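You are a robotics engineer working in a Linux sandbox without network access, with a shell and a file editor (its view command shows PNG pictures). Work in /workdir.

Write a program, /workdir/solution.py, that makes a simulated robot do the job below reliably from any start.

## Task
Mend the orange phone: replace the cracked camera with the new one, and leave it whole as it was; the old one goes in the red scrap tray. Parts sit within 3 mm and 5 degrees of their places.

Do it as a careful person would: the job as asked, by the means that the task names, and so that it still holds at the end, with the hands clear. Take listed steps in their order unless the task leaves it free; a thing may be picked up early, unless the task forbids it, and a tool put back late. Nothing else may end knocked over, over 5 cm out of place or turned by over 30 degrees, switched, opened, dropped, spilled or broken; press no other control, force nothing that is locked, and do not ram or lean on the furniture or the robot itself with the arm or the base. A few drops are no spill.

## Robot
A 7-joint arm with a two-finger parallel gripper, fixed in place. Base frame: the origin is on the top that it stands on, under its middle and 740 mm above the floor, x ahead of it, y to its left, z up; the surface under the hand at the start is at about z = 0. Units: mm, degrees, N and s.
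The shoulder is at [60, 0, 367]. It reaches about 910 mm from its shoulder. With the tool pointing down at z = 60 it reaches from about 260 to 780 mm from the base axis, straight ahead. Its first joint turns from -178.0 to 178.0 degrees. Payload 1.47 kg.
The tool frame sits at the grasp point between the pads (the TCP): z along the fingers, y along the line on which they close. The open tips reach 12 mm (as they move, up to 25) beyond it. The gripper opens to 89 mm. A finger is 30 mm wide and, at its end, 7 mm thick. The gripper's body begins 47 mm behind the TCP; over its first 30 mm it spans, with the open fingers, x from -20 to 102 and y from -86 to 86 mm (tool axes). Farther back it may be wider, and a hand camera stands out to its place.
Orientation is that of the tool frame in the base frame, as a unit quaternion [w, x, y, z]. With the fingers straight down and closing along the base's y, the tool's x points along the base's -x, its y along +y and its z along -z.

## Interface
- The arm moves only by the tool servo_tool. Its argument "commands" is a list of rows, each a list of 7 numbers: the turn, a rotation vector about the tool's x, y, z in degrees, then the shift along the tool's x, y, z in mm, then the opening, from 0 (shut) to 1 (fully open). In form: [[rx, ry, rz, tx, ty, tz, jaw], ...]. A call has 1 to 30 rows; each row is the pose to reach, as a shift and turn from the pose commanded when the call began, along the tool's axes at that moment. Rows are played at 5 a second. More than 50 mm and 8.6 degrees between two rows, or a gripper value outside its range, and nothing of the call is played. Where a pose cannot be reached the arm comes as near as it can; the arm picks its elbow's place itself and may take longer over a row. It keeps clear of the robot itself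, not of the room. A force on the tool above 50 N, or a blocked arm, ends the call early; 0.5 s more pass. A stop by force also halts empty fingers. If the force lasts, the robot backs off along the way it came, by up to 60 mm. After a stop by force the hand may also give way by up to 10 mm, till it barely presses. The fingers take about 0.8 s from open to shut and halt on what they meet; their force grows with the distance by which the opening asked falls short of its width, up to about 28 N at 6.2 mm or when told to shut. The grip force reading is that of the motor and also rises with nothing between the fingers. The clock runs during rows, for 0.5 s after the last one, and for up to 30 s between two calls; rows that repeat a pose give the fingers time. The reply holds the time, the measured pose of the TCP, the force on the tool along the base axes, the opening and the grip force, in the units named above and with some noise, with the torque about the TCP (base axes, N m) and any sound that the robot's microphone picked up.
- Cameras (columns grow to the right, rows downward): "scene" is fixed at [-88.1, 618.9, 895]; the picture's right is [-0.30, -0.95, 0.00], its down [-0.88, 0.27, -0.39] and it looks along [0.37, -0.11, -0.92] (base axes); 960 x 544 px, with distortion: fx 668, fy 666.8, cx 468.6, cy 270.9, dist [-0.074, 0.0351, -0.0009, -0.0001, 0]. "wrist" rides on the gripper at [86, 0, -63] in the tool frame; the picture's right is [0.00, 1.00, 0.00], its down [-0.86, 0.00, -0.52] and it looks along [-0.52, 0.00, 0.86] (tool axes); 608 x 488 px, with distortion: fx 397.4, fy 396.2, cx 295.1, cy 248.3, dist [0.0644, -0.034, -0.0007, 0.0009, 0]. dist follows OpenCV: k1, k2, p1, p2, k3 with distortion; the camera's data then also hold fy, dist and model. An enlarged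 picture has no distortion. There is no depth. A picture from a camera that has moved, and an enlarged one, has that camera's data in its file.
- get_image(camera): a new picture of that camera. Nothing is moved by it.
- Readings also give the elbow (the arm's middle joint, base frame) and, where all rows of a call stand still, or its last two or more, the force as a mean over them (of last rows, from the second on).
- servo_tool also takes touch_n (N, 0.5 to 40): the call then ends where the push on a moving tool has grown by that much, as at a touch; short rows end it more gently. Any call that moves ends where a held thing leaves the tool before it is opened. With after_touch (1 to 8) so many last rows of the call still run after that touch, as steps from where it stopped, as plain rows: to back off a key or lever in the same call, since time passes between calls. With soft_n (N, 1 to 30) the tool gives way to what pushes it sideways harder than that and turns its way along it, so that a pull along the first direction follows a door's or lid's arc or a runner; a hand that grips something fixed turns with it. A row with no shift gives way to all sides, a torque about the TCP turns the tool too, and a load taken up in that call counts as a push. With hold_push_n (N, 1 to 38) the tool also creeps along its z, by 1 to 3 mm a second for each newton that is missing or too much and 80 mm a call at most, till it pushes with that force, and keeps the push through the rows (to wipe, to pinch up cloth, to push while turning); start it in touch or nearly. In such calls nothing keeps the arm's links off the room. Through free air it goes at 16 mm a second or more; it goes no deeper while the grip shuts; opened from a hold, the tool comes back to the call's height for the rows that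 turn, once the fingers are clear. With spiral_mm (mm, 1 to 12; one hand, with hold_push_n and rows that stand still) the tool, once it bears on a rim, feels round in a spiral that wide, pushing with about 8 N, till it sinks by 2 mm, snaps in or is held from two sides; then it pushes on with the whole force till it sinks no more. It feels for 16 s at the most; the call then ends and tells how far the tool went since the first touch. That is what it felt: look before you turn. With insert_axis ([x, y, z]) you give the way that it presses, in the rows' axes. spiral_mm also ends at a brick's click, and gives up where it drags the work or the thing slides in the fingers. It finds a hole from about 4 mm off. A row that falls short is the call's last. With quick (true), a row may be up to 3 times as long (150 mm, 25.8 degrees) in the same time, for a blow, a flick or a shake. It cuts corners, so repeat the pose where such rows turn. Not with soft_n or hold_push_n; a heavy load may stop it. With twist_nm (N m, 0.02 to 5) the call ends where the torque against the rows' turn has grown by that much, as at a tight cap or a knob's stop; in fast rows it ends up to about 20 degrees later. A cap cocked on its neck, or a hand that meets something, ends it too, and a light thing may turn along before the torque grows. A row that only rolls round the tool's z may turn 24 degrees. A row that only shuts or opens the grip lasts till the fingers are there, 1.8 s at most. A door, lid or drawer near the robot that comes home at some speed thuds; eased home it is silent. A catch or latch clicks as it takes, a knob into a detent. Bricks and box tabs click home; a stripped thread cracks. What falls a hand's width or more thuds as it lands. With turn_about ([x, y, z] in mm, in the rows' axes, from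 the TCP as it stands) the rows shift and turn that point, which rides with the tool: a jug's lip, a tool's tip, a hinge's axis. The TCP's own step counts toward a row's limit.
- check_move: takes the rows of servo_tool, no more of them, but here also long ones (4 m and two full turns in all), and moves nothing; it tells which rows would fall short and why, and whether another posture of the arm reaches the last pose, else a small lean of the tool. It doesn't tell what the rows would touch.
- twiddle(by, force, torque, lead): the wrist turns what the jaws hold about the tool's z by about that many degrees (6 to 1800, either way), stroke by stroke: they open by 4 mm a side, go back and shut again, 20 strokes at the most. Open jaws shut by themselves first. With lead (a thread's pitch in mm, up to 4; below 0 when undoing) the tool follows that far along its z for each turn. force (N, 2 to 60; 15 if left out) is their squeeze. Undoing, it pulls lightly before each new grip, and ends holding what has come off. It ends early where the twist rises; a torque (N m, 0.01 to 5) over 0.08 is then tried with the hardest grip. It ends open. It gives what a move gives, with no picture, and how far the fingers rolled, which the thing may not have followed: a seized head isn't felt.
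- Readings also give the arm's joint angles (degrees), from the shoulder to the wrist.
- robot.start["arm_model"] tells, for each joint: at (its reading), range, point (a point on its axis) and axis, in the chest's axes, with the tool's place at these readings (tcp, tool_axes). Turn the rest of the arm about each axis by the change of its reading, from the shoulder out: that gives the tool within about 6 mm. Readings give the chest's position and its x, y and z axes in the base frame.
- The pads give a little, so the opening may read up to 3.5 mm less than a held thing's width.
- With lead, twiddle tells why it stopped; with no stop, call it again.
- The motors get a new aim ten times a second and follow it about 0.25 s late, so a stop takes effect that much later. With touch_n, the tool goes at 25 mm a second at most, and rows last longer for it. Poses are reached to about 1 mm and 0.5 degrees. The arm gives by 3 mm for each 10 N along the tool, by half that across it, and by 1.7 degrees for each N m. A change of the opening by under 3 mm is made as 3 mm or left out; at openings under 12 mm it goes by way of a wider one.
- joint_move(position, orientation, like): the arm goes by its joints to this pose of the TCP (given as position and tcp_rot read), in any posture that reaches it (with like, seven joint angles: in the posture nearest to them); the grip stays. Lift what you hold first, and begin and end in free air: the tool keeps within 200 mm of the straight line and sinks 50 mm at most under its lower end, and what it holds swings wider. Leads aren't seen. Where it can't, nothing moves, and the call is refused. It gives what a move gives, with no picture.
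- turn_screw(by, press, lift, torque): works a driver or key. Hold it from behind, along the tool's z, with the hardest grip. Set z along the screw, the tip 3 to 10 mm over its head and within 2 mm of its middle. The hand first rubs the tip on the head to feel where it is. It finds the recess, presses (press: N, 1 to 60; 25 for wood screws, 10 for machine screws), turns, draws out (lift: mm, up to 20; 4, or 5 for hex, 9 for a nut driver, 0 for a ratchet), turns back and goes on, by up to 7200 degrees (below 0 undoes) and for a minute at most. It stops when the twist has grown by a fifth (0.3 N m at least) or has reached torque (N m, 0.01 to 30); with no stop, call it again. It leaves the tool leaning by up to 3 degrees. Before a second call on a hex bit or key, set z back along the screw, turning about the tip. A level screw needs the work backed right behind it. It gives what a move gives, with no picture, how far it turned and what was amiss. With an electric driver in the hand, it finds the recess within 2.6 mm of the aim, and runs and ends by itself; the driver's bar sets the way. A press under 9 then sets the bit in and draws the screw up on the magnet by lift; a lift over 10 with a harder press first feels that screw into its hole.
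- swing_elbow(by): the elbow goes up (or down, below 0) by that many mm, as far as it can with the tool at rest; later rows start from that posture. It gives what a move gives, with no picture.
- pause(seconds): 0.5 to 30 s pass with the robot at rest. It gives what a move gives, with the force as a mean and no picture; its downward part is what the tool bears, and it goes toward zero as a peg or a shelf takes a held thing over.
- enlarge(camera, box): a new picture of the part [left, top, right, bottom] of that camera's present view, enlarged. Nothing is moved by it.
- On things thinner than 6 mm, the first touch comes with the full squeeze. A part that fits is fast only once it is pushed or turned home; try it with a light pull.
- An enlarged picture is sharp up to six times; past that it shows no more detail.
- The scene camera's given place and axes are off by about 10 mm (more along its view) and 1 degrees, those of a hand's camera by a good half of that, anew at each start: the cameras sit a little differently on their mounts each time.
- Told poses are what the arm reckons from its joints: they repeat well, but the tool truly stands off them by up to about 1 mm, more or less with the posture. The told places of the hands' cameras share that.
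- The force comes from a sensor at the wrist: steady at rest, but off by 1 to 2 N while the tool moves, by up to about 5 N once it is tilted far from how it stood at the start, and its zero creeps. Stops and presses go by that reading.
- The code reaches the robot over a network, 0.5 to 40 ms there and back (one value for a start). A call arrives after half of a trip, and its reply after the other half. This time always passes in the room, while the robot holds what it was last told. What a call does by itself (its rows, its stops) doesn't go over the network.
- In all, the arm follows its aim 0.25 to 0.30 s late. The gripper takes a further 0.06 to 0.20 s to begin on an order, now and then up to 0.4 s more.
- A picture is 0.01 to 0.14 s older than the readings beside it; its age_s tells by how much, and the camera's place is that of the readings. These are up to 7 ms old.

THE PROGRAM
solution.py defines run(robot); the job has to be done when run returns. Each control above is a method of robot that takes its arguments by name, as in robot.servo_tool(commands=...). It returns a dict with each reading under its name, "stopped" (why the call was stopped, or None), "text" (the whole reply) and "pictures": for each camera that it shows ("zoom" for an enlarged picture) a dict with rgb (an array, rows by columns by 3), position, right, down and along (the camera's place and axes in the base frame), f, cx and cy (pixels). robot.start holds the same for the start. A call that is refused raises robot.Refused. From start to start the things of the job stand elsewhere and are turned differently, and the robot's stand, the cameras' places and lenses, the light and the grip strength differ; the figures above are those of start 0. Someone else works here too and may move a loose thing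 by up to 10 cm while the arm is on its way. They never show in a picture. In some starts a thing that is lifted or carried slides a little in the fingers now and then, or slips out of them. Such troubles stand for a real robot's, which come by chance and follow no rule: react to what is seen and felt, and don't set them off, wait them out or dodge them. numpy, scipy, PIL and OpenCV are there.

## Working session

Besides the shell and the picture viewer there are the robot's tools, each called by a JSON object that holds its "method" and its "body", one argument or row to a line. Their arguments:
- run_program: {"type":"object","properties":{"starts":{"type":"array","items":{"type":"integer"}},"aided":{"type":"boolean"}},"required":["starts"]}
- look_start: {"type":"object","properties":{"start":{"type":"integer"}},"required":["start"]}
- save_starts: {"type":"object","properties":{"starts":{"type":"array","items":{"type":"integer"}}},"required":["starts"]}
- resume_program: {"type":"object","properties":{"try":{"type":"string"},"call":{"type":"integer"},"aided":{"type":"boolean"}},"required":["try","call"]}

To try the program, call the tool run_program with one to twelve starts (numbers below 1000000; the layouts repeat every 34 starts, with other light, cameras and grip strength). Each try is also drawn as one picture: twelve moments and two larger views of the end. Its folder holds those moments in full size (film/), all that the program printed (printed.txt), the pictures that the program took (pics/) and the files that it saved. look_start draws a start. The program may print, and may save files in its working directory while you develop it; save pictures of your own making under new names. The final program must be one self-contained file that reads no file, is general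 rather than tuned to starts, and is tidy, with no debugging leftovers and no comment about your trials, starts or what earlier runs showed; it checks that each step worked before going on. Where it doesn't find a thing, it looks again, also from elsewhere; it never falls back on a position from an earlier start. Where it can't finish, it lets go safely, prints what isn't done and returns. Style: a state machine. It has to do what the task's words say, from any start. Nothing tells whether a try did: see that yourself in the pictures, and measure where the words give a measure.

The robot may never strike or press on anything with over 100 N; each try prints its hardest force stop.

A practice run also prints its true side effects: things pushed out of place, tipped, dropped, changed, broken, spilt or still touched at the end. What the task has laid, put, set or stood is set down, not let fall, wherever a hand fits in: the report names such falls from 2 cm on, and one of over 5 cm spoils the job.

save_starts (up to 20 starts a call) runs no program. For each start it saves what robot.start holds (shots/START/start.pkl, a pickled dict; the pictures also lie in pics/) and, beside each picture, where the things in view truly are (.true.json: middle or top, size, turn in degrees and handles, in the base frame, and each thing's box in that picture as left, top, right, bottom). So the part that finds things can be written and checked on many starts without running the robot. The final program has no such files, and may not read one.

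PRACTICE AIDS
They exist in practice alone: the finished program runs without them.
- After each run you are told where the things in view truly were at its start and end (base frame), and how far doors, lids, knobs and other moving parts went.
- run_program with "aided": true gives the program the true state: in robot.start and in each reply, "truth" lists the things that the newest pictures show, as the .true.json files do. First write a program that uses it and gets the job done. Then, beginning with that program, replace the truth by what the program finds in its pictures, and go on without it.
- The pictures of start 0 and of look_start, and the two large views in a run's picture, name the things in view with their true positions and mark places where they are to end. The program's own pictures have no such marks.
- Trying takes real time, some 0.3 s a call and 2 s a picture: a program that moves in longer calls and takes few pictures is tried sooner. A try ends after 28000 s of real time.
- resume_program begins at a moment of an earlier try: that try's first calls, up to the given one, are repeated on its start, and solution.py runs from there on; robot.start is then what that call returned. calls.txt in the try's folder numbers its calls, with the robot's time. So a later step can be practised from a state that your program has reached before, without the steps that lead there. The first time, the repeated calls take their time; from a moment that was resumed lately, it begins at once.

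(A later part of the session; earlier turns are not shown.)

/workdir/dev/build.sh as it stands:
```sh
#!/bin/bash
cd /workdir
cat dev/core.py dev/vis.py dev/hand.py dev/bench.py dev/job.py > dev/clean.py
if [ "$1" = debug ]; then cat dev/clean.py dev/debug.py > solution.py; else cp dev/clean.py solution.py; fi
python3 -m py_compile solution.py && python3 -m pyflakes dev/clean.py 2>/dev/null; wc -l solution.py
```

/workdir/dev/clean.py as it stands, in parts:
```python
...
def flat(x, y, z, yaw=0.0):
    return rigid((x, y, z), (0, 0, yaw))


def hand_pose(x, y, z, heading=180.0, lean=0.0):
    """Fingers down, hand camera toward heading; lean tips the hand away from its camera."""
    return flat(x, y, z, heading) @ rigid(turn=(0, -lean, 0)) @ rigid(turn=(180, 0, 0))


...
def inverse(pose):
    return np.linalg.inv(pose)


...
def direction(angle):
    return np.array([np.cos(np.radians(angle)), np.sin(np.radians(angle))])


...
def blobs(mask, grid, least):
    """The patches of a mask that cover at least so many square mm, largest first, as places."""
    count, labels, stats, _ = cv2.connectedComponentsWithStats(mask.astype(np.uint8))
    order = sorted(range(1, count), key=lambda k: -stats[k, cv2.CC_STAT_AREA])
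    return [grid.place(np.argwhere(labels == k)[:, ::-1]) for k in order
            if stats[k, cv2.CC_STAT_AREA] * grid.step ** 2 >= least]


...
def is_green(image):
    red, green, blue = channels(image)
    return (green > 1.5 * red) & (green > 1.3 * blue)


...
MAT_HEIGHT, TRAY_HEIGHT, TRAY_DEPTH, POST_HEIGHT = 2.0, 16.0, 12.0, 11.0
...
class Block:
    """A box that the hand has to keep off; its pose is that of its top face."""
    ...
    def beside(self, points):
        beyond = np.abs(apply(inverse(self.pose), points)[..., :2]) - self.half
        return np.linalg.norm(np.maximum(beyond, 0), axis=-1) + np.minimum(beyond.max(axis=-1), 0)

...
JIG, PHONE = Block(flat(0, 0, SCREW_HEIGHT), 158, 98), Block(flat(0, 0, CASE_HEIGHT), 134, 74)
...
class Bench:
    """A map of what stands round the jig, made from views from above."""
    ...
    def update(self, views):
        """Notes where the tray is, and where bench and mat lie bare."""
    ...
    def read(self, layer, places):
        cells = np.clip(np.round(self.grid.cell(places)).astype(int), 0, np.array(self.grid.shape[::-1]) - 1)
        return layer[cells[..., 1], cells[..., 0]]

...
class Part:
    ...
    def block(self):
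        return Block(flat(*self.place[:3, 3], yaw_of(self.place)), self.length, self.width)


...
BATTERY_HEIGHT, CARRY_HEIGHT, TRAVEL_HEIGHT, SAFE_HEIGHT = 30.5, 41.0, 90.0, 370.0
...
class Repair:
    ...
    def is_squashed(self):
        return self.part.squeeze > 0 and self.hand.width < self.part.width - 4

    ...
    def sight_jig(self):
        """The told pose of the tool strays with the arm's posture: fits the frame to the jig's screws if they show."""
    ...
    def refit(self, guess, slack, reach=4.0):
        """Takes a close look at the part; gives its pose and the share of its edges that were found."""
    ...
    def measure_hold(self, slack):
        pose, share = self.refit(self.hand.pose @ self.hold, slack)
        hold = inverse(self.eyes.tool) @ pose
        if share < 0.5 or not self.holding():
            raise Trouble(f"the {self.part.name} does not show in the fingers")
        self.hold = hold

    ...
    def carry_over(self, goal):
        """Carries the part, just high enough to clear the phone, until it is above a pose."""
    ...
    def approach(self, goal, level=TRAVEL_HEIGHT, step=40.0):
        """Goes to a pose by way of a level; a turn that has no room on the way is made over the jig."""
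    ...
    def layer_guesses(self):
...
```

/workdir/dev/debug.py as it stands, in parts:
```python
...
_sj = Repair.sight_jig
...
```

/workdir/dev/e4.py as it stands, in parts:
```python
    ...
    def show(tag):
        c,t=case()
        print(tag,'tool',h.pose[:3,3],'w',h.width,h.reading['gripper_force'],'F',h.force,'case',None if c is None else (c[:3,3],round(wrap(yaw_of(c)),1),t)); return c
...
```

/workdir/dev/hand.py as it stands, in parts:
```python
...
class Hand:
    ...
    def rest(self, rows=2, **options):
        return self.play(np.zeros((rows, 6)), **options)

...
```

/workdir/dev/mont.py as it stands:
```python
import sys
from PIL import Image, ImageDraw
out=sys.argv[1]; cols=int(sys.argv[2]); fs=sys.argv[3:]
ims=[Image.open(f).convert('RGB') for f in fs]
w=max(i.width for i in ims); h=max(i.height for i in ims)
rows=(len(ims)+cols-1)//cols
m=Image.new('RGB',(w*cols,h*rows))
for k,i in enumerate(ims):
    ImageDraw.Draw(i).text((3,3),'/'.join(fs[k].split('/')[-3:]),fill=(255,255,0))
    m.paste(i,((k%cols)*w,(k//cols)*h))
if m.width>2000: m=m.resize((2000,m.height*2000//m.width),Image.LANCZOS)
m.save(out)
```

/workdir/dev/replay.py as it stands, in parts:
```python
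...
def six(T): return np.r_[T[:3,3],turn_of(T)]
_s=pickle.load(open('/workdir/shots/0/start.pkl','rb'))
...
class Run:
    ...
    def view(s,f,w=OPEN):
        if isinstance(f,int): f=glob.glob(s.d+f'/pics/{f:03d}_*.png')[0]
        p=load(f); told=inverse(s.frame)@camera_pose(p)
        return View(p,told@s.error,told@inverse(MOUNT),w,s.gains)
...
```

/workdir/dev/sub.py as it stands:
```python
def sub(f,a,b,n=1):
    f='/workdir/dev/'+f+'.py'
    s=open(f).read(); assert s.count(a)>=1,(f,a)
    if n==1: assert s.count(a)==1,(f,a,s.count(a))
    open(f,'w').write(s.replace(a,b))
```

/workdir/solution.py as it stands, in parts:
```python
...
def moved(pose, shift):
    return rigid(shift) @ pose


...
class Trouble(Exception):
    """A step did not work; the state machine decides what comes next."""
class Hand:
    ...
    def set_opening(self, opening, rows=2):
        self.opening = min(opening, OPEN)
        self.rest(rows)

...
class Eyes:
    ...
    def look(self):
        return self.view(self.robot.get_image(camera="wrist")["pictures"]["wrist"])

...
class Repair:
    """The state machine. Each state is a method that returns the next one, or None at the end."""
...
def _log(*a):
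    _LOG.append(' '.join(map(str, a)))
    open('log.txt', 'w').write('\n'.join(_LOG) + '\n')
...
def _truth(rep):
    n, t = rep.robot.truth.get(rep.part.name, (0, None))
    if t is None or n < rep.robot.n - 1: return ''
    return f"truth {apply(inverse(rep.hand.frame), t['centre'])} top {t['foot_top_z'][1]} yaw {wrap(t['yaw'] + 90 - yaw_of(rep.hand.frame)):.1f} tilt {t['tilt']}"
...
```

```bash
cd /workdir; echo == 3; sed -n '/^fetch new camera/,$p' runs/050_start3/log.txt | cut -c1-200 | head -60; echo == 19;  sed -n '/^fetch new camera/,$p' runs/050_start19/log.txt | cut -c1-200 | head -12; echo == 7; sed -n '/^fetch new camera/,$p' runs/050_start7/log.txt | cut -c1-200 | head -22; grep -h ' jig ' runs/050_start3/log.txt
```

```text
== 3
fetch new camera call 191 t 257.5
    inspect_camera 197 [  37.7 -110.7    6.4] -> [  36.6 -111.8    3.2    0.     0.    32.1] up truth [  35.2 -112.8    1.8] top 7.0 yaw 32.2 tilt 0
pick_up new camera call 197 t 265.3
    refit 201 [  36.3 -111.8    3.2    0.     0.    31.9] share 1.00 moved [-0.2  0.1  0.   0.   0.  -0.2] truth [  35.2 -112.8    1.8] top 7.0 yaw 32.2 tilt 0
     # 206 {'touch_n': 3} [  33.1 -107.    24.8] F [ 0.2 -0.4  0.6] w 19.0  stopped in row 2: touch
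    grip 209 tool [  33.3 -106.9   25.9] head 122 w 13.3 hold [-5.8  0.1 22. ]
seat new camera call 210 t 281.9
    jig unseen [ 40.  35. -28. 122.  33.  30. -58.]
    refit 216 [48.2 15.2 46.4 -0.3 -0.1  0.7] share 0.99 moved [ 0.3  0.1  0.1 -0.3 -0.   0.4] truth [47.5 14.5 45.8] top 50.0 yaw -0.8 tilt 0
    insert 220 home [47.8 22.1 52.7] 89.2 at [48.1 22.  51. ] 88.9 True
     # 221 {'hold_push_n': 8, 'soft_n': 2} [48.2 22.  50.5] F [-1.7 -0.3  6.9] w 13.3  
     # 222 {'hold_push_n': 14, 'soft_n': 2} [48.  21.9 50.7] F [-2.2 -0.2 12.8] w 13.3  
     # 223 {'hold_push_n': 20, 'soft_n': 2} [48.  21.9 50.3] F [-2.9 -0.3 19.3] w 12.9  
     # 224 {'hold_push_n': 26, 'soft_n': 2} [47.8 22.  49.8] F [-2.5 -0.6 24.8] w 12.9  
     # 225 {'hold_push_n': 32, 'soft_n': 2} [47.8 22.  49.8] F [-2.6 -0.7 30.8] w 12.9  
     # 226 {'hold_push_n': 38, 'soft_n': 2} [47.7 21.8 49.7] F [-2.7 -0.8 36.7] w 12.9  
    release 235 [45.  11.7 28.1  0.   0.   0.1]
press_from_above new camera call 235 t 316.8
     # 238 {'touch_n': 2.5} [48.5 14.6 54. ] F [ 0.2 -0.2  0.8] w 0.0  stopped in row 10: touch
     # 239 {'hold_push_n': 8, 'soft_n': 2} [48.8 14.8 53.7] F [-1.4 -0.4  6.9] w 0.0  
     # 240 {'hold_push_n': 14, 'soft_n': 2} [48.8 14.8 53.6] F [-2.1 -0.6 12.5] w 0.0  
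     # 241 {'hold_push_n': 20, 'soft_n': 2} [48.7 14.6 53.5] F [-2.4 -0.7 18.8] w 0.0  
     # 242 {'hold_push_n': 26, 'soft_n': 2} [48.4 14.6 53.6] F [-1.9 -0.8 24.6] w 0.0  
     # 243 {'hold_push_n': 32, 'soft_n': 2} [48.4 14.5 53.5] F [-1.9 -0.7 30. ] w 0.0  
     # 244 {'hold_push_n': 38, 'soft_n': 2} [48.4 14.6 53.4] F [-1.6 -0.7 36.2] w 0.0  
check_seat new camera call 252 t 342.7
    jig [-1.  -1.9 -2.6  0.2] [ 38.  33. -26. 123.  30.  30. -56.]
    refit 259 [47.3 11.6 30.7 -0.4 -0.   0.3] share 0.43 moved [-0.7 -3.4  0.  -0.4 -0.   0.3] truth [42.9 13.4 30.3] top 33.0 yaw -0.0 tilt 7
!! 259 the new camera does not sit right
recover new camera call 259 t 347.9
    survey 266 tray [137.6  13.4  15.7   0.   -0.   12. ]
fetch new camera call 266 t 357.6
    inspect_camera 272 [47.3 11.6 30.7] -> [46.  14.6 29.3  0.   0.   0. ] up truth [42.9 13.4 30.3] top 33.0 yaw -0.0 tilt 7
pick_up new camera call 272 t 364.8
    jig unseen [ 67.  52. -58. 120.  64.  48. -76.]
    refit 278 [44.6 11.8 29.3 -0.   0.   2.2] share 0.88 moved [-1.3 -2.8 -0.  -0.   0.   2.2] truth [42.9 13.4 30.3] top 33.0 yaw -0.0 tilt 7
     # 281 {'touch_n': 3} [44.2 17.7 55.4] F [0.1 0.3 1. ] w 18.7  stopped in row 3: touch
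!! 281 a finger met something beside the new camera
recover new camera call 281 t 375.9
    survey 290 tray [138.5  11.9  15.9   0.   -0.   12.4]
fetch new camera call 290 t 389.0
    inspect_camera 296 [46.  14.6 29.3] -> [45.7 15.  29.1  0.   0.   0.2] up truth [42.9 13.4 30.3] top 33.0 yaw -0.0 tilt 7
pick_up new camera call 296 t 396.2
    jig unseen [ 43.  35. -31. 123.  35.  31. -59.]
    refit 302 [44.5 12.2 29.1 -0.   0.   1.8] share 0.81 moved [-1.2 -2.8  0.  -0.   0.   1.6] truth [42.9 13.4 30.3] top 33.0 yaw -0.0 tilt 7
     # 305 {'touch_n': 3} [44.8 17.7 55.6] F [0.4 0.2 0.9] w 19.0  stopped in row 3: touch
!! 305 a finger met something beside the new camera
== 19
fetch new camera call 195 t 254.4
    inspect_camera 201 [-88.3 148.6   2.9] -> [-88.8 148.5   4.4   0.    0.   -1.2] up truth [-89.  147.8   1.9] top 5.0 yaw -1.0 tilt 0
pick_up new camera call 201 t 261.2
    refit 205 [-88.3 149.1   4.4   0.   -0.   -1. ] share 0.99 moved [ 0.5  0.6 -0.   0.  -0.   0.2] truth [-89.  147.8   1.9] top 5.0 yaw -1.0 tilt 0
     # 209 {'touch_n': 3} [-88.6 155.3  27.7] F [-0.5 -0.9  0.9] w 18.8  stopped in row 3: touch
!! 211 the fingers missed the new camera
recover new camera call 211 t 275.5
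    release 214 [-88.3 149.1   4.4   0.    0.   -1. ]
    survey 220 tray [-140.3  -44.8   16.1    0.    -0.   -10.8]
fetch new camera call 220 t 289.3
    inspect_camera 226 [-88.3 149.1   4.4] -> [-94.6 147.    4.4   0.    0.   -0.9] up truth [-95.3 147.1   1.9] top 5.0 yaw -1.0 tilt 0
pick_up new camera call 226 t 296.0
== 7
fetch new camera call 202 t 260.4
    inspect_camera 208 [160.6  16.4   4.4] -> [160.2  16.3   4.4   0.    0.   34.3] up truth [161.   16.7   1.9] top 5.0 yaw -146.1 tilt 0
pick_up new camera call 208 t 267.5
    refit 212 [159.2  16.6   4.4   0.    0.  124.3] share 0.92 moved [ 0.8  0.6 -0.   0.  -0.  -0. ] truth [161.   16.7   1.9] top 5.0 yaw -146.1 tilt 0
     # 218 {'touch_n': 3} [163.8  16.5  28. ] F [0.1 0.4 0.9] w 24.8  stopped in row 3: touch
    grip 221 tool [163.9  16.4  29. ] head 176 w 18.0 hold [10.5 -0.2 22.9]
lay_aside new camera call 222 t 283.9
     # 226 {'touch_n': 6} [-125.3  -84.9   62.4] F [ 0.2 -0.2  0.1] w 0.0  stopped in row 5: the held thing left the tool
!! 226 the new camera did not come to rest
recover new camera call 226 t 294.4
    release 229 [-125.4  -80.     4.4    0.     0.    38.1]
    survey 236 tray [-136.3   16.2   15.8    0.     0.   170.6]
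fetch new camera call 236 t 308.0
    inspect_camera 239 [-125.4  -80.     4.4] -> None up truth [-124.9 -118.5    6.9] top 13.0 yaw 45.9 tilt 90
    inspect_camera 251 [-125.9 -122.1    4. ] -> [-124.5 -119.6    4.4    0.     0.   -45. ] standing truth [-124.9 -118.5    6.9] top 13.0 yaw 45.9 tilt 90
pick_up new camera call 251 t 324.1
     # 260 {'touch_n': 3} [-116.4 -111.7   25.3] F [0.1 0.3 0.1] w 21.9  stopped in row 3: touch
    grip 263 tool [-116.4 -111.7   26.4] head 45 w 12.8 hold [-11.3  -0.1  22. ]
lay_aside new camera call 264 t 344.0
     # 269 {'touch_n': 3} [-143.2  -75.1   27.4] F [-0.3  0.5  0.5] w 12.8  stopped in row 11: touch
    release 271 [-129.8  -75.2    4.4   -0.    -0.   -90.5]
    survey 279 tray [-136.1   16.1   15.8    0.     0.   170.6]
    jig [ 0.9  1.3  2.1 -0.1] [ 152.  -34. -141.  131.  -45.   30.  -89.]
    jig [0.1 0.3 0.1 0. ] [ 150.  -34. -140.  131.  -46.   30.  -89.]
    jig [ 0.  -0.1  0.1 -0.2] [ 143.  -39. -135.  126.  -50.   36.  -90.]
    jig unseen [ 135.  -46. -127.  123.  -58.   42.  -87.]
    jig unseen [ 151.  -38. -142.  121.  -42.   35.   -6.]
    jig unseen [ 40.  35. -28. 122.  33.  30. -58.]
    jig [-1.  -1.9 -2.6  0.2] [ 38.  33. -26. 123.  30.  30. -56.]
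    jig unseen [ 67.  52. -58. 120.  64.  48. -76.]
    jig unseen [ 43.  35. -31. 123.  35.  31. -59.]
```

```bash
cd /workdir; ls runs/050_start19/pics | tail -32 | tr '\n' ' '; sed -n '/^fetch new camera/,$p' runs/050_start19/log.txt | cut -c1-200 | sed -n 13,30p; F=$(ls runs/050_start19/pics/*zoom.png | tail -1); G=$(ls runs/050_start19/pics/*wrist.png | tail -1);  H=$(ls runs/050_start19/pics/*zoom.png | tail -2|head -1); python3 dev/mont.py /tmp/m1.png 3 $F $H $G
```

```text
221_zoom.json 221_zoom.png 223_wrist.json 223_wrist.png 226_wrist.json 226_wrist.png 229_zoom.json 229_zoom.png 232_zoom.json 232_zoom.png 236_zoom.json 236_zoom.png 251_wrist.json 251_wrist.png 253_wrist.json 253_wrist.png 256_zoom.json 256_zoom.png 259_zoom.json 259_zoom.png 264_zoom.json 264_zoom.png 278_wrist.json 278_wrist.png 280_wrist.json 280_wrist.png 283_zoom.json 283_zoom.png 286_zoom.json 286_zoom.png 291_zoom.json 291_zoom.png     refit 230 [-94.7 147.6   4.4   0.   -0.   -1. ] share 0.98 moved [-0.1  0.6 -0.   0.  -0.  -0.1] truth [-95.3 147.1   1.9] top 5.0 yaw -1.0 tilt 0
     # 234 {'touch_n': 3} [-94.1 153.7  28. ] F [-1.  -0.6  0.9] w 19.6  stopped in row 3: touch
!! 236 the fingers missed the new camera
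recover new camera call 236 t 310.0
    release 239 [-94.7 147.6   4.4   0.    0.   -1. ]
    survey 245 tray [-140.2  -44.8   16.2    0.    -0.   -10.8]
fetch new camera call 245 t 323.7
    inspect_camera 251 [-94.7 147.6   4.4] -> [-93.2 147.    4.4   0.    0.   -1. ] up truth [-94.6 146.4   1.9] top 5.0 yaw -1.0 tilt 0
pick_up new camera call 251 t 330.5
    refit 255 [-93.4 147.5   4.4   0.   -0.   -1. ] share 1.00 moved [-0.1  0.5 -0.   0.  -0.  -0. ] truth [-94.6 146.4   1.9] top 5.0 yaw -1.0 tilt 0
     # 259 {'touch_n': 3} [-93.4 153.   27.9] F [-0.5 -0.6  0.5] w 19.6  stopped in row 3: touch
!! 261 the fingers missed the new camera
```

View /tmp/m1.png

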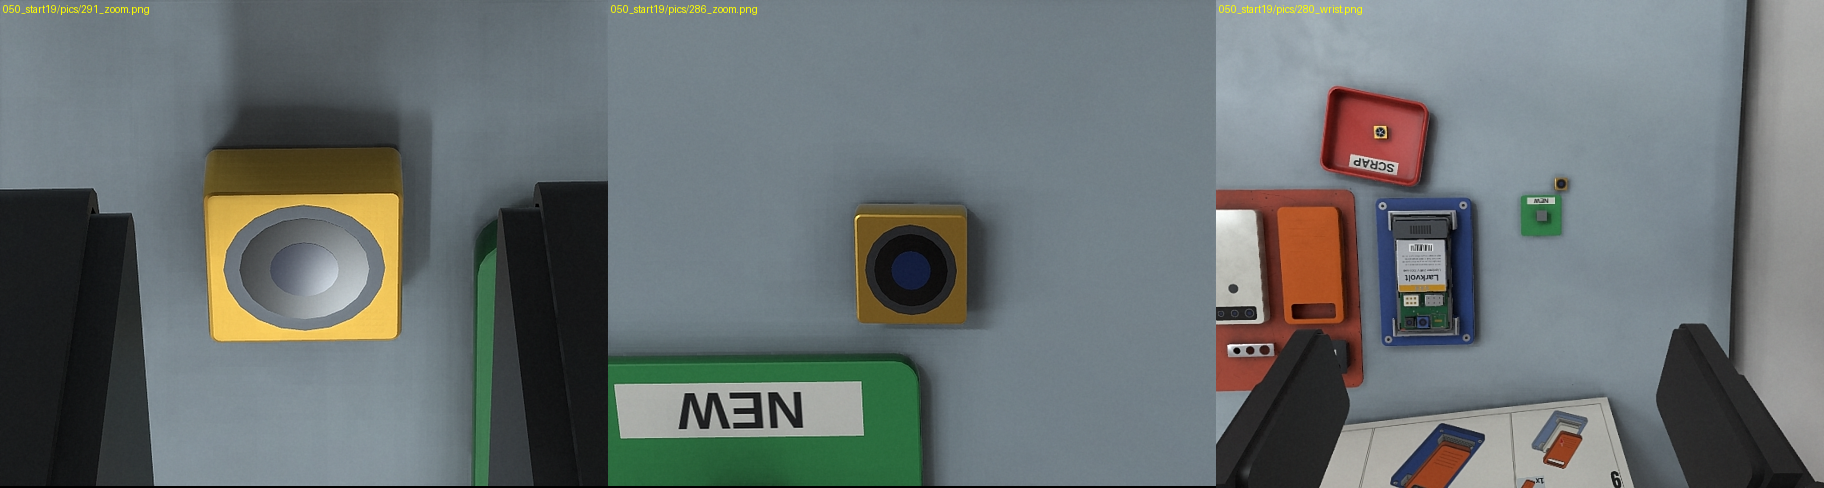

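```bash
cd /workdir/dev; python3 - <<'EOF'
from sub import sub
sub('bench','MAT_HEIGHT, TRAY_HEIGHT, TRAY_DEPTH, POST_HEIGHT = 2.0, 16.0, 12.0, 11.0','MAT_HEIGHT, TRAY_HEIGHT, TRAY_DEPTH, PLATE_HEIGHT, POST_HEIGHT = 2.0, 16.0, 12.0, 3.0, 11.0')
sub('bench','''        self.posts = []
        image, seen''','''        self.stand = []     # the green plate for the new camera and the post on it
        image, seen''')
sub('bench','''        self.posts = [Block(flat(*cv2.minAreaRect(places.astype(np.float32))[0], POST_HEIGHT), 13, 13)
                      for places in blobs(is_green(image) & ~self.tall, self.grid, 900)]
''','')
sub('bench','''        """Notes where the tray is, and where bench and mat lie bare."""''','''        """Notes where the tray and the camera's stand are, and where bench and mat lie bare."""''')
sub('bench','''        tone = np.log(''','''        for places in blobs(is_green(image) & (JIG.beside(self.cells) > 0), self.grid, 900):
            centre, sides, angle = cv2.minAreaRect(places.astype(np.float32))
            if 34 < min(sides) <= max(sides) < 54:
                self.stand = [Block(flat(*centre, PLATE_HEIGHT, angle), 46, 46),
                              Block(flat(*centre, POST_HEIGHT, angle), 13, 13)]
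        tone = np.log(''')
sub('bench','''        return MAT_HEIGHT if self.read(self.mat_area, place) else 0.0''','''        mat = MAT_HEIGHT if self.read(self.mat_area, place) else 0.0
        return max([mat] + [block.pose[2, 3] for block in self.stand if block.beside(place) < 0])''')
sub('bench','[JIG] + self.posts +','[JIG] + self.stand +')
sub('job','''            self.sight_jig()
            self.measure_hold(part.slack)''','''            self.measure_hold(part.slack)''')
sub('job','''        self.carry_over(part.seat @ inverse(self.hold))
        if self.is_squashed():''','''        self.sight_jig(part.heading)
        self.carry_over(part.seat @ inverse(self.hold))
        if self.is_squashed():''')
sub('job','''        self.sight_jig()
        pose, share = self.refit(part.seat''','''        pose, share = self.refit(part.seat''')
sub('job','''            if JIG.beside(place[:3, 3]) < 0:
                self.sight_jig()
            place, share = self.refit(place, (4, 4, 0.01, 0.01, 0.01, 4))''','''            place, share = self.refit(place, (4, 4, 0.01 if part.seated else part.slack[2], 0.01, 0.01, 4))''')
sub('job','''    def sight_jig(self):
        """The told pose of the tool strays with the arm's posture: fits the frame to the jig's screws if they show."""
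        self.hand.rest(1)
''','''    def sight_jig(self, heading=180.0):
        """The told pose of the tool strays with the arm's posture: fits the frame to the jig's screws anew."""
        if self.hold is None:
            self.approach(hand_pose(*(8 * direction(heading)), TRAVEL_HEIGHT + 20, heading))
        else:
            self.carry_over(hand_pose(*(8 * direction(heading)), CARRY_HEIGHT, heading))
        self.hand.rest(1)
''')
sub('job','''            self.bench.update(views)
''','''            self.bench.update(views)
        self.sight_jig()
''')
sub('job','''else self.layer_guesses()
''','''else self.layer_guesses()
                self.sight_jig()
''')
sub('job','if early > 3.5:','if early > 4.4:')
sub('job','abs(skew) / 6 +','(skew / 12) ** 2 +')
sub('debug','def _s(self):\n    f = self.hand.frame; _sj(self);','def _s(self, *a):\n    f = self.hand.frame; _sj(self, *a);')
EOF
cat > /tmp/a.py <<'EOF'
exec(open('/workdir/dev/replay.py').read())
for d in ('050_start19','050_start7','050_start3','050_start11','049_start5','049_start10','050_start0','050_start9'):
    r=Run(d)
    fs=[f for f in r.files if 'wrist' in f]
    vs=[r.view(f) for f in fs[9:11]]
    b=Bench(vs); img,seen=b.update(vs)
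    print(d,[ (np.round(cv2.minAreaRect(p.astype(np.float32))[1])) for p in blobs(is_green(img)& (JIG.beside(b.cells) > 0),b.grid,900)],[six(s.pose) for s in b.stand[:1]])
EOF
python3 /tmp/a.py| sed 's/array//g'
```

```text
050_start19 [([42., 40.])] [([-60., 125.,   3.,   0.,   0.,  90.])]
050_start7 [([42., 40.])] [([-60., 125.,   3.,   0.,   0.,  90.])]
050_start3 [([40., 40.])] [([-58., 124.,   3.,   0.,   0.,  90.])]
050_start11 [([40., 40.])] [([-58., 126.,   3.,   0.,   0.,  90.])]
049_start5 [([40., 40.])] [([-60., 124.,   3.,   0.,   0.,  90.])]
049_start10 [([40., 40.])] [([-60., 126.,   3.,   0.,   0.,  90.])]
050_start0 [([40., 40.])] [([-60., 126.,   3.,   0.,   0.,  90.])]
050_start9 [([42., 40.])] [([-60., 125.,   3.,   0.,   0.,  90.])]
```

```bash
cd /workdir/dev; python3 - <<'EOF'
from sub import sub
sub('debug','''rep.trouble = trouble; state = rep.recover; troubles += 1
            _log('!!', r.n, trouble); print(r.n, name, str(trouble)[:130])''','''rep.trouble = trouble; state = rep.recover; troubles += 'forced' not in str(trouble)
            _log('!!', r.n, trouble)
            if 'forced' not in str(trouble): print(r.n, name, str(trouble)[:130])''')
EOF
cat > drops.py <<'EOF'
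MAX_TROUBLES = 4
_done = set(); _co = Repair.carry_over; _rng = np.random.default_rng(int(_time.time() * 1000) % 2**31)
def _drop(self, goal):
    part, hand = self.part, self.hand; key = (part.name, self.scrapped)
    if key not in _done and not self.is_squashed() and not part.is_camera:
        _done.add(key)
        a, b = (hand.pose @ self.hold)[:2, 3], (goal @ self.hold)[:2, 3]
        near, far = (b, a) if self.scrapped else (a, b)
        d = _rng.uniform(0, 85); p = near + d * (far - near) / np.linalg.norm(far - near)
        _co(self, moved(goal, (*(p - b), 0)))
        hand.set_opening(hand.width + 10, 4)
        self.eyes.look()
        raise Trouble(f'forced drop of {part.name} at {p} -> {_truth(self)}')
    return _co(self, goal)
Repair.carry_over = _drop
EOF
cd ..; dev/build.sh debug; cat dev/drops.py >> solution.py
```

```text
1632 solution.py
```

{"method": "run_program", "body": {
  "starts": [3,19,14,15,16,18],
  "aided": true
}}

```text
start 3: the program ran to its end; ended at 271 s after 248 calls; force stops 0; side effects: none; picture: runs/051_start3/film.png
truly, at the start (base frame, mm): opened chassis middle [488.0, 106.0, 23.0], turned -135.0 degrees; rear shell middle [488.0, 106.0, 30.0], turned -135.0 degrees; new camera middle [436.0, 2.0, 4.0], turned -103.0 degrees; bumper case middle [488.0, 106.0, 31.0], turned -135.0 degrees; red scrap tray top [594.0, 18.0, 4.0], turned -123.0 degrees; repair leaflet middle [685.0, -119.0, 133.0], turned -135.0 degrees; scrap tray middle [594.0, 18.0, 8.0], turned -123.0 degrees
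truly, at the end (base frame, mm): opened chassis middle [488.0, 106.0, 23.0], turned -135.0 degrees; rear shell middle [488.0, 106.0, 30.0], turned -135.0 degrees; new camera middle [436.0, 2.0, 4.0], turned -103.0 degrees; bumper case middle [452.0, 70.0, 23.0], turned -135.0 degrees; red scrap tray top [594.0, 18.0, 4.0], turned -123.0 degrees; scrap tray middle [594.0, 18.0, 8.0], turned -123.0 degrees; repair leaflet middle [685.0, -119.0, 133.0], turned -135.0 degrees; round cell middle [224.0, -182.0, 35.0], turned -85.0 degrees; round cell middle [187.0, -145.0, 35.0], turned -135.0 degrees; contact plate middle [274.0, -245.0, 19.0], turned -133.0 degrees
119 fetch the bumper case does not show
162 fetch the bumper case does not show
205 fetch the bumper case does not show
248 fetch the bumper case does not show
debug stop
calls 248 t 271.1 real 273

start 19: the program ran to its end; ended at 272 s after 251 calls; force stops 0; side effects: none; picture: runs/051_start19/film.png
truly, at the start (base frame, mm): opened chassis middle [594.0, 212.0, 23.0], turned -135.0 degrees; rear shell middle [594.0, 212.0, 30.0], turned -135.0 degrees; new camera middle [636.0, 379.0, 2.0], turned -136.0 degrees; bumper case middle [594.0, 212.0, 31.0], turned -135.0 degrees; red scrap tray top [460.0, 279.0, 4.0], turned -146.0 degrees; round cell middle [330.0, -76.0, 35.0], turned -85.0 degrees; round cell middle [293.0, -39.0, 35.0], turned -135.0 degrees; contact plate middle [380.0, -139.0, 19.0], turned -133.0 degrees; round cell middle [300.0, -105.0, 35.0], turned 15.0 degrees; round cell middle [264.0, -69.0, 35.0], turned -35.0 degrees; round cell middle [271.0, -135.0, 35.0], turned 115.0 degrees; round cell middle [234.0, -98.0, 35.0], turned 65.0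 degrees; repair leaflet middle [776.0, 26.0, 133.0], turned -130.0 degrees; round cell middle [241.0, -165.0, 35.0], turned -145.0 degrees; scrap tray middle [460.0, 279.0, 8.0], turned -146.0 degrees; round cell middle [204.0, -128.0, 35.0], turned 165.0 degrees
truly, at the end (base frame, mm): opened chassis middle [594.0, 212.0, 23.0], turned -135.0 degrees; rear shell middle [594.0, 212.0, 30.0], turned -135.0 degrees; new camera middle [636.0, 379.0, 2.0], turned -136.0 degrees; bumper case middle [558.0, 180.0, 24.0], turned -138.0 degrees; red scrap tray top [460.0, 279.0, 4.0], turned -146.0 degrees; scrap tray middle [460.0, 279.0, 8.0], turned -146.0 degrees; repair leaflet middle [776.0, 26.0, 133.0], turned -130.0 degrees; round cell middle [330.0, -76.0, 35.0], turned -85.0 degrees; round cell middle [293.0, -39.0, 35.0], turned -135.0 degrees; contact plate middle [380.0, -139.0, 19.0], turned -133.0 degrees
120 fetch the bumper case does not show
164 fetch the bumper case does not show
208 fetch the bumper case does not show
251 fetch the bumper case does not show
debug stop
calls 251 t 272.0 real 256

start 14: the program ran to its end; ended at 137 s after 121 calls; force stops 0; side effects: none; picture: runs/051_start14/film.png
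truly, at the start (base frame, mm): opened chassis middle [453.0, 71.0, 23.0], turned -135.0 degrees; rear shell middle [453.0, 71.0, 30.0], turned -135.0 degrees; new camera middle [424.0, 176.0, 2.0], turned 52.0 degrees; bumper case middle [453.0, 71.0, 31.0], turned -135.0 degrees; red scrap tray top [594.0, 134.0, 4.0], turned -135.0 degrees; scrap tray middle [594.0, 134.0, 8.0], turned -135.0 degrees
truly, at the end (base frame, mm): opened chassis middle [453.0, 71.0, 23.0], turned -135.0 degrees; rear shell middle [453.0, 71.0, 30.0], turned -135.0 degrees; new camera middle [424.0, 176.0, 2.0], turned 52.0 degrees; bumper case middle [393.0, 20.0, 13.0], turned -133.0 degrees; repair leaflet middle [571.0, -162.0, 133.0], turned -132.0 degrees; scrap tray middle [594.0, 134.0, 8.0], turned -135.0 degrees; contact plate middle [238.0, -281.0, 19.0], turned -133.0 degrees
85 pick_up the fingers have no room round the bumper case
97 pick_up the fingers have no room round the bumper case
109 pick_up the fingers have no room round the bumper case
121 pick_up the fingers have no room round the bumper case
debug stop
calls 121 t 137.0 real 145

start 15: the program ran to its end; ended at 244 s after 237 calls; force stops 0; side effects: none; picture: runs/051_start15/film.png
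truly, at the start (base frame, mm): opened chassis middle [594.0, 212.0, 23.0], turned -135.0 degrees; rear shell middle [594.0, 212.0, 30.0], turned -135.0 degrees; new camera middle [556.0, 119.0, 4.0], turned -111.0 degrees; bumper case middle [594.0, 212.0, 31.0], turned -135.0 degrees; red scrap tray top [699.0, 278.0, 4.0], turned -106.0 degrees; scrap tray middle [699.0, 278.0, 8.0], turned -106.0 degrees; repair leaflet middle [723.0, -24.0, 133.0], turned -123.0 degrees
truly, at the end (base frame, mm): opened chassis middle [594.0, 212.0, 23.0], turned -135.0 degrees; rear shell middle [594.0, 212.0, 30.0], turned -135.0 degrees; new camera middle [556.0, 119.0, 4.0], turned -111.0 degrees; bumper case middle [544.0, 165.0, 31.0], turned 44.0 degrees; red scrap tray top [699.0, 278.0, 4.0], turned -106.0 degrees; scrap tray middle [699.0, 278.0, 8.0], turned -106.0 degrees; repair leaflet middle [723.0, -24.0, 133.0], turned -123.0 degrees; contact plate middle [380.0, -139.0, 19.0], turned -133.0 degrees
117 fetch the bumper case does not show
157 fetch the bumper case does not show
198 fetch the bumper case does not show
237 fetch the bumper case does not show
debug stop
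calls 237 t 244.0 real 258

start 16: the program ran to its end; ended at 162 s after 146 calls; force stops 0; side effects: none; picture: runs/051_start16/film.png
truly, at the start (base frame, mm): rear shell middle [523.0, 141.0, 30.0], turned -135.0 degrees; new camera middle [701.0, 209.0, 2.0], turned 119.0 degrees; bumper case middle [523.0, 141.0, 31.0], turned -135.0 degrees; red scrap tray top [443.0, 286.0, 4.0], turned -2.0 degrees; scrap tray middle [443.0, 286.0, 8.0], turned -2.0 degrees; repair leaflet middle [655.0, -106.0, 133.0], turned -142.0 degrees; round cell middle [223.0, -110.0, 35.0], turned -135.0 degrees; round cell middle [259.0, -146.0, 35.0], turned -85.0 degrees; round cell middle [193.0, -139.0, 35.0], turned -35.0 degrees; round cell middle [230.0, -176.0, 35.0], turned 15.0 degrees
truly, at the end (base frame, mm): opened chassis middle [523.0, 141.0, 23.0], turned -135.0 degrees; rear shell middle [523.0, 141.0, 30.0], turned -135.0 degrees; new camera middle [701.0, 209.0, 2.0], turned 119.0 degrees; bumper case middle [475.0, 102.0, 18.0], turned -137.0 degrees; red scrap tray top [443.0, 286.0, 4.0], turned -2.0 degrees; scrap tray middle [443.0, 286.0, 8.0], turned -2.0 degrees; repair leaflet middle [655.0, -106.0, 133.0], turned -142.0 degrees; round cell middle [223.0, -110.0, 35.0], turned -135.0 degrees; contact plate middle [309.0, -210.0, 19.0], turned -133.0 degrees; round cell middle [193.0, -139.0, 35.0], turned -35.0 degrees
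110 pick_up the fingers have no room round the bumper case
122 pick_up the fingers have no room round the bumper case
134 pick_up the fingers have no room round the bumper case
146 pick_up the fingers have no room round the bumper case
debug stop
calls 146 t 161.5 real 160

start 18: the program ran to its end; ended at 259 s after 247 calls; force stops 0; side effects: none; picture: runs/051_start18/film.png
truly, at the start (base frame, mm): opened chassis middle [220.0, 520.0, 23.0], turned -90.0 degrees; rear shell middle [220.0, 520.0, 30.0], turned -90.0 degrees; new camera middle [100.0, 463.0, 2.0], turned 91.0 degrees; bumper case middle [220.0, 520.0, 31.0], turned -90.0 degrees; red scrap tray top [290.0, 642.0, 4.0], turned -127.0 degrees; scrap tray middle [290.0, 642.0, 8.0], turned -127.0 degrees
truly, at the end (base frame, mm): opened chassis middle [220.0, 520.0, 23.0], turned -90.0 degrees; rear shell middle [220.0, 520.0, 30.0], turned -90.0 degrees; new camera middle [100.0, 463.0, 2.0], turned 91.0 degrees; bumper case middle [217.0, 472.0, 23.0], turned -93.0 degrees; red scrap tray top [290.0, 642.0, 4.0], turned -127.0 degrees; scrap tray middle [290.0, 642.0, 8.0], turned -127.0 degrees; repair leaflet middle [495.0, 474.0, 133.0], turned -92.0 degrees; round cell middle [237.0, 130.0, 35.0], turned -40.0 degrees; round cell middle [185.0, 130.0, 35.0], turned -90.0 degrees; contact plate middle [317.0, 120.0, 19.0], turned -88.0 degrees
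118 fetch the bumper case does not show
161 fetch the bumper case does not show
204 fetch the bumper case does not show
247 fetch the bumper case does not show
debug stop
calls 247 t 258.5 real 257
```

```bash
cd /workdir; grep -h 'forced drop' runs/051*/log.txt | cut -c1-150; fs=""; for s in 3 19 14 15 16 18; do fs="$fs $(ls runs/051_start$s/pics/*wrist.png | sed -n 18p)"; done; python3 dev/mont.py /tmp/m1.png 3 $fs; grep -h inspect_layer runs/051_start1[46]/log.txt | cut -c1-200 | head -5;  grep -h ' jig ' runs/051_start3/log.txt | head -5
```

```text
!! 71 forced drop of bumper case at [ -6.4 -78.5] -> truth [ -5.6 -78.1  13.4] top 24.0 yaw 2.1 tilt 10
!! 71 forced drop of bumper case at [ -2.8 -39.6] -> truth [ -2.7 -68.2  30.9] top 62.0 yaw 179.0 tilt 90
!! 71 forced drop of bumper case at [ -5.7 -63.7] -> truth [ -7.5 -64.8  18.2] top 35.0 yaw -1.8 tilt 21
!! 70 forced drop of bumper case at [ -3.8 -43.9] -> truth [ -3.1 -47.   23. ] top 47.0 yaw -2.9 tilt 38
!! 71 forced drop of bumper case at [ -3.4 -34.6] -> truth [ -3.1 -48.2  24. ] top 47.0 yaw -3.0 tilt 38
!! 71 forced drop of bumper case at [  0.3 -49.9] -> truth [ -2.1 -53.4  21. ] top 46.0 yaw 0.0 tilt 37
    inspect_layer 85 [ -6.2 -79.2  13.    0.    0.    0.5] -> [ -5.6 -78.9  18.3   9.2  -0.3   2. ] truth [ -5.2 -78.1  13.4] top 24.0 yaw 2.1 tilt 10
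    inspect_layer 97 [ -5.6 -78.9  18.3   9.2  -0.3   2. ] -> [ -4.9 -78.6  18.1   8.6   0.3   1.9] truth [ -5.2 -78.   13.5] top 24.0 yaw 2.1 tilt 10
    inspect_layer 109 [ -4.9 -78.6  18.1   8.6   0.3   1.9] -> [ -5.1 -78.6  17.7   8.8   0.2   1.9] truth [ -5.4 -77.9  13.4] top 24.0 yaw 2.1 tilt 10
    inspect_layer 121 [ -5.1 -78.6  17.7   8.8   0.2   1.9] -> [ -5.4 -78.6  18.1   8.7  -0.2   2. ] truth [ -5.3 -77.9  13.2] top 24.0 yaw 2.1 tilt 10
    inspect_layer 85 [ -5.9 -63.1  11.    0.    0.    0.1] -> None truth [ -7.3 -64.8  17.9] top 35.0 yaw -1.8 tilt 21
    jig [ 0.2 -0.7  0.1  0. ] [  76.   36.  -59.  132.   51.   40. -156.]
    jig [ 0.2 -0.1  0.2 -0. ] [  75.   36.  -59.  132.   52.   40. -157.]
    jig [ 0.6  2.1  1.7 -0.1] [ 147.  -26. -135.  134.  -36.   32.  -94.]
    jig [ 0.2 -0.2  0.2 -0. ] [ 143.  -28. -131.  133.  -39.   35.  -92.]
    jig [-0.4  0.1 -0.2  0. ] [ 144.  -28. -132.  133.  -38.   34.  -93.]
```

View /tmp/m1.png

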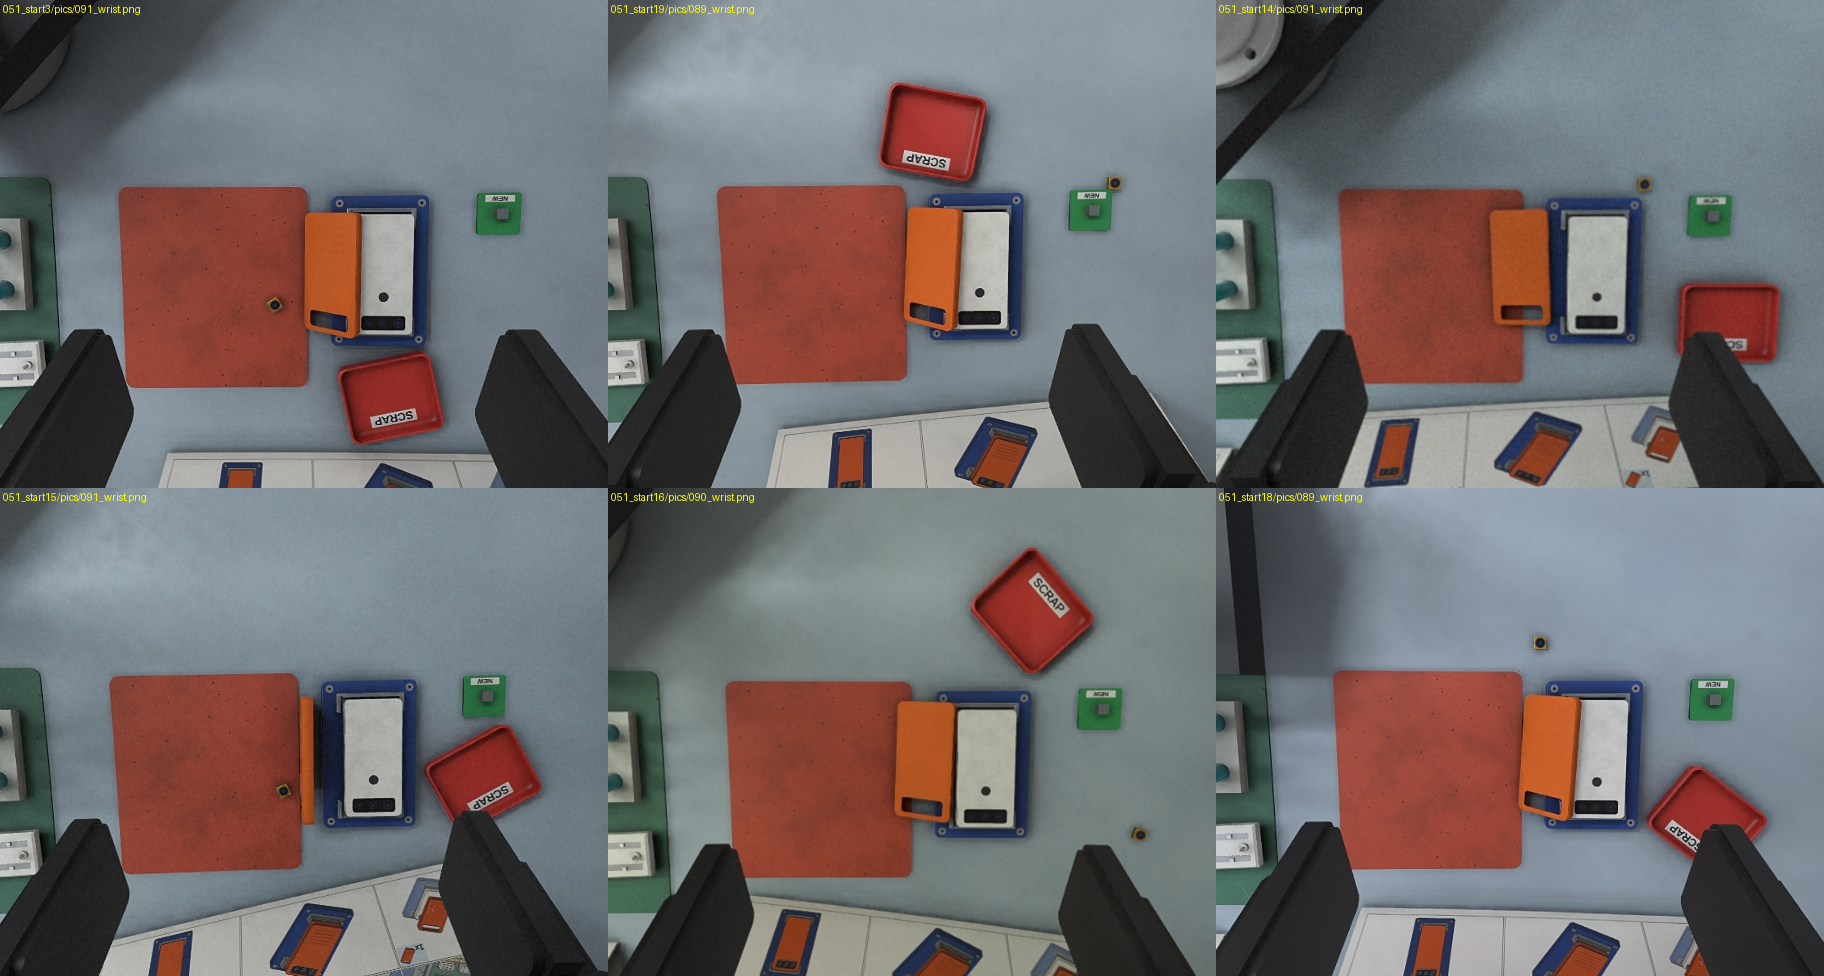

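```bash
cd /workdir; dev/build.sh debug
```

```text
1632 solution.py
```

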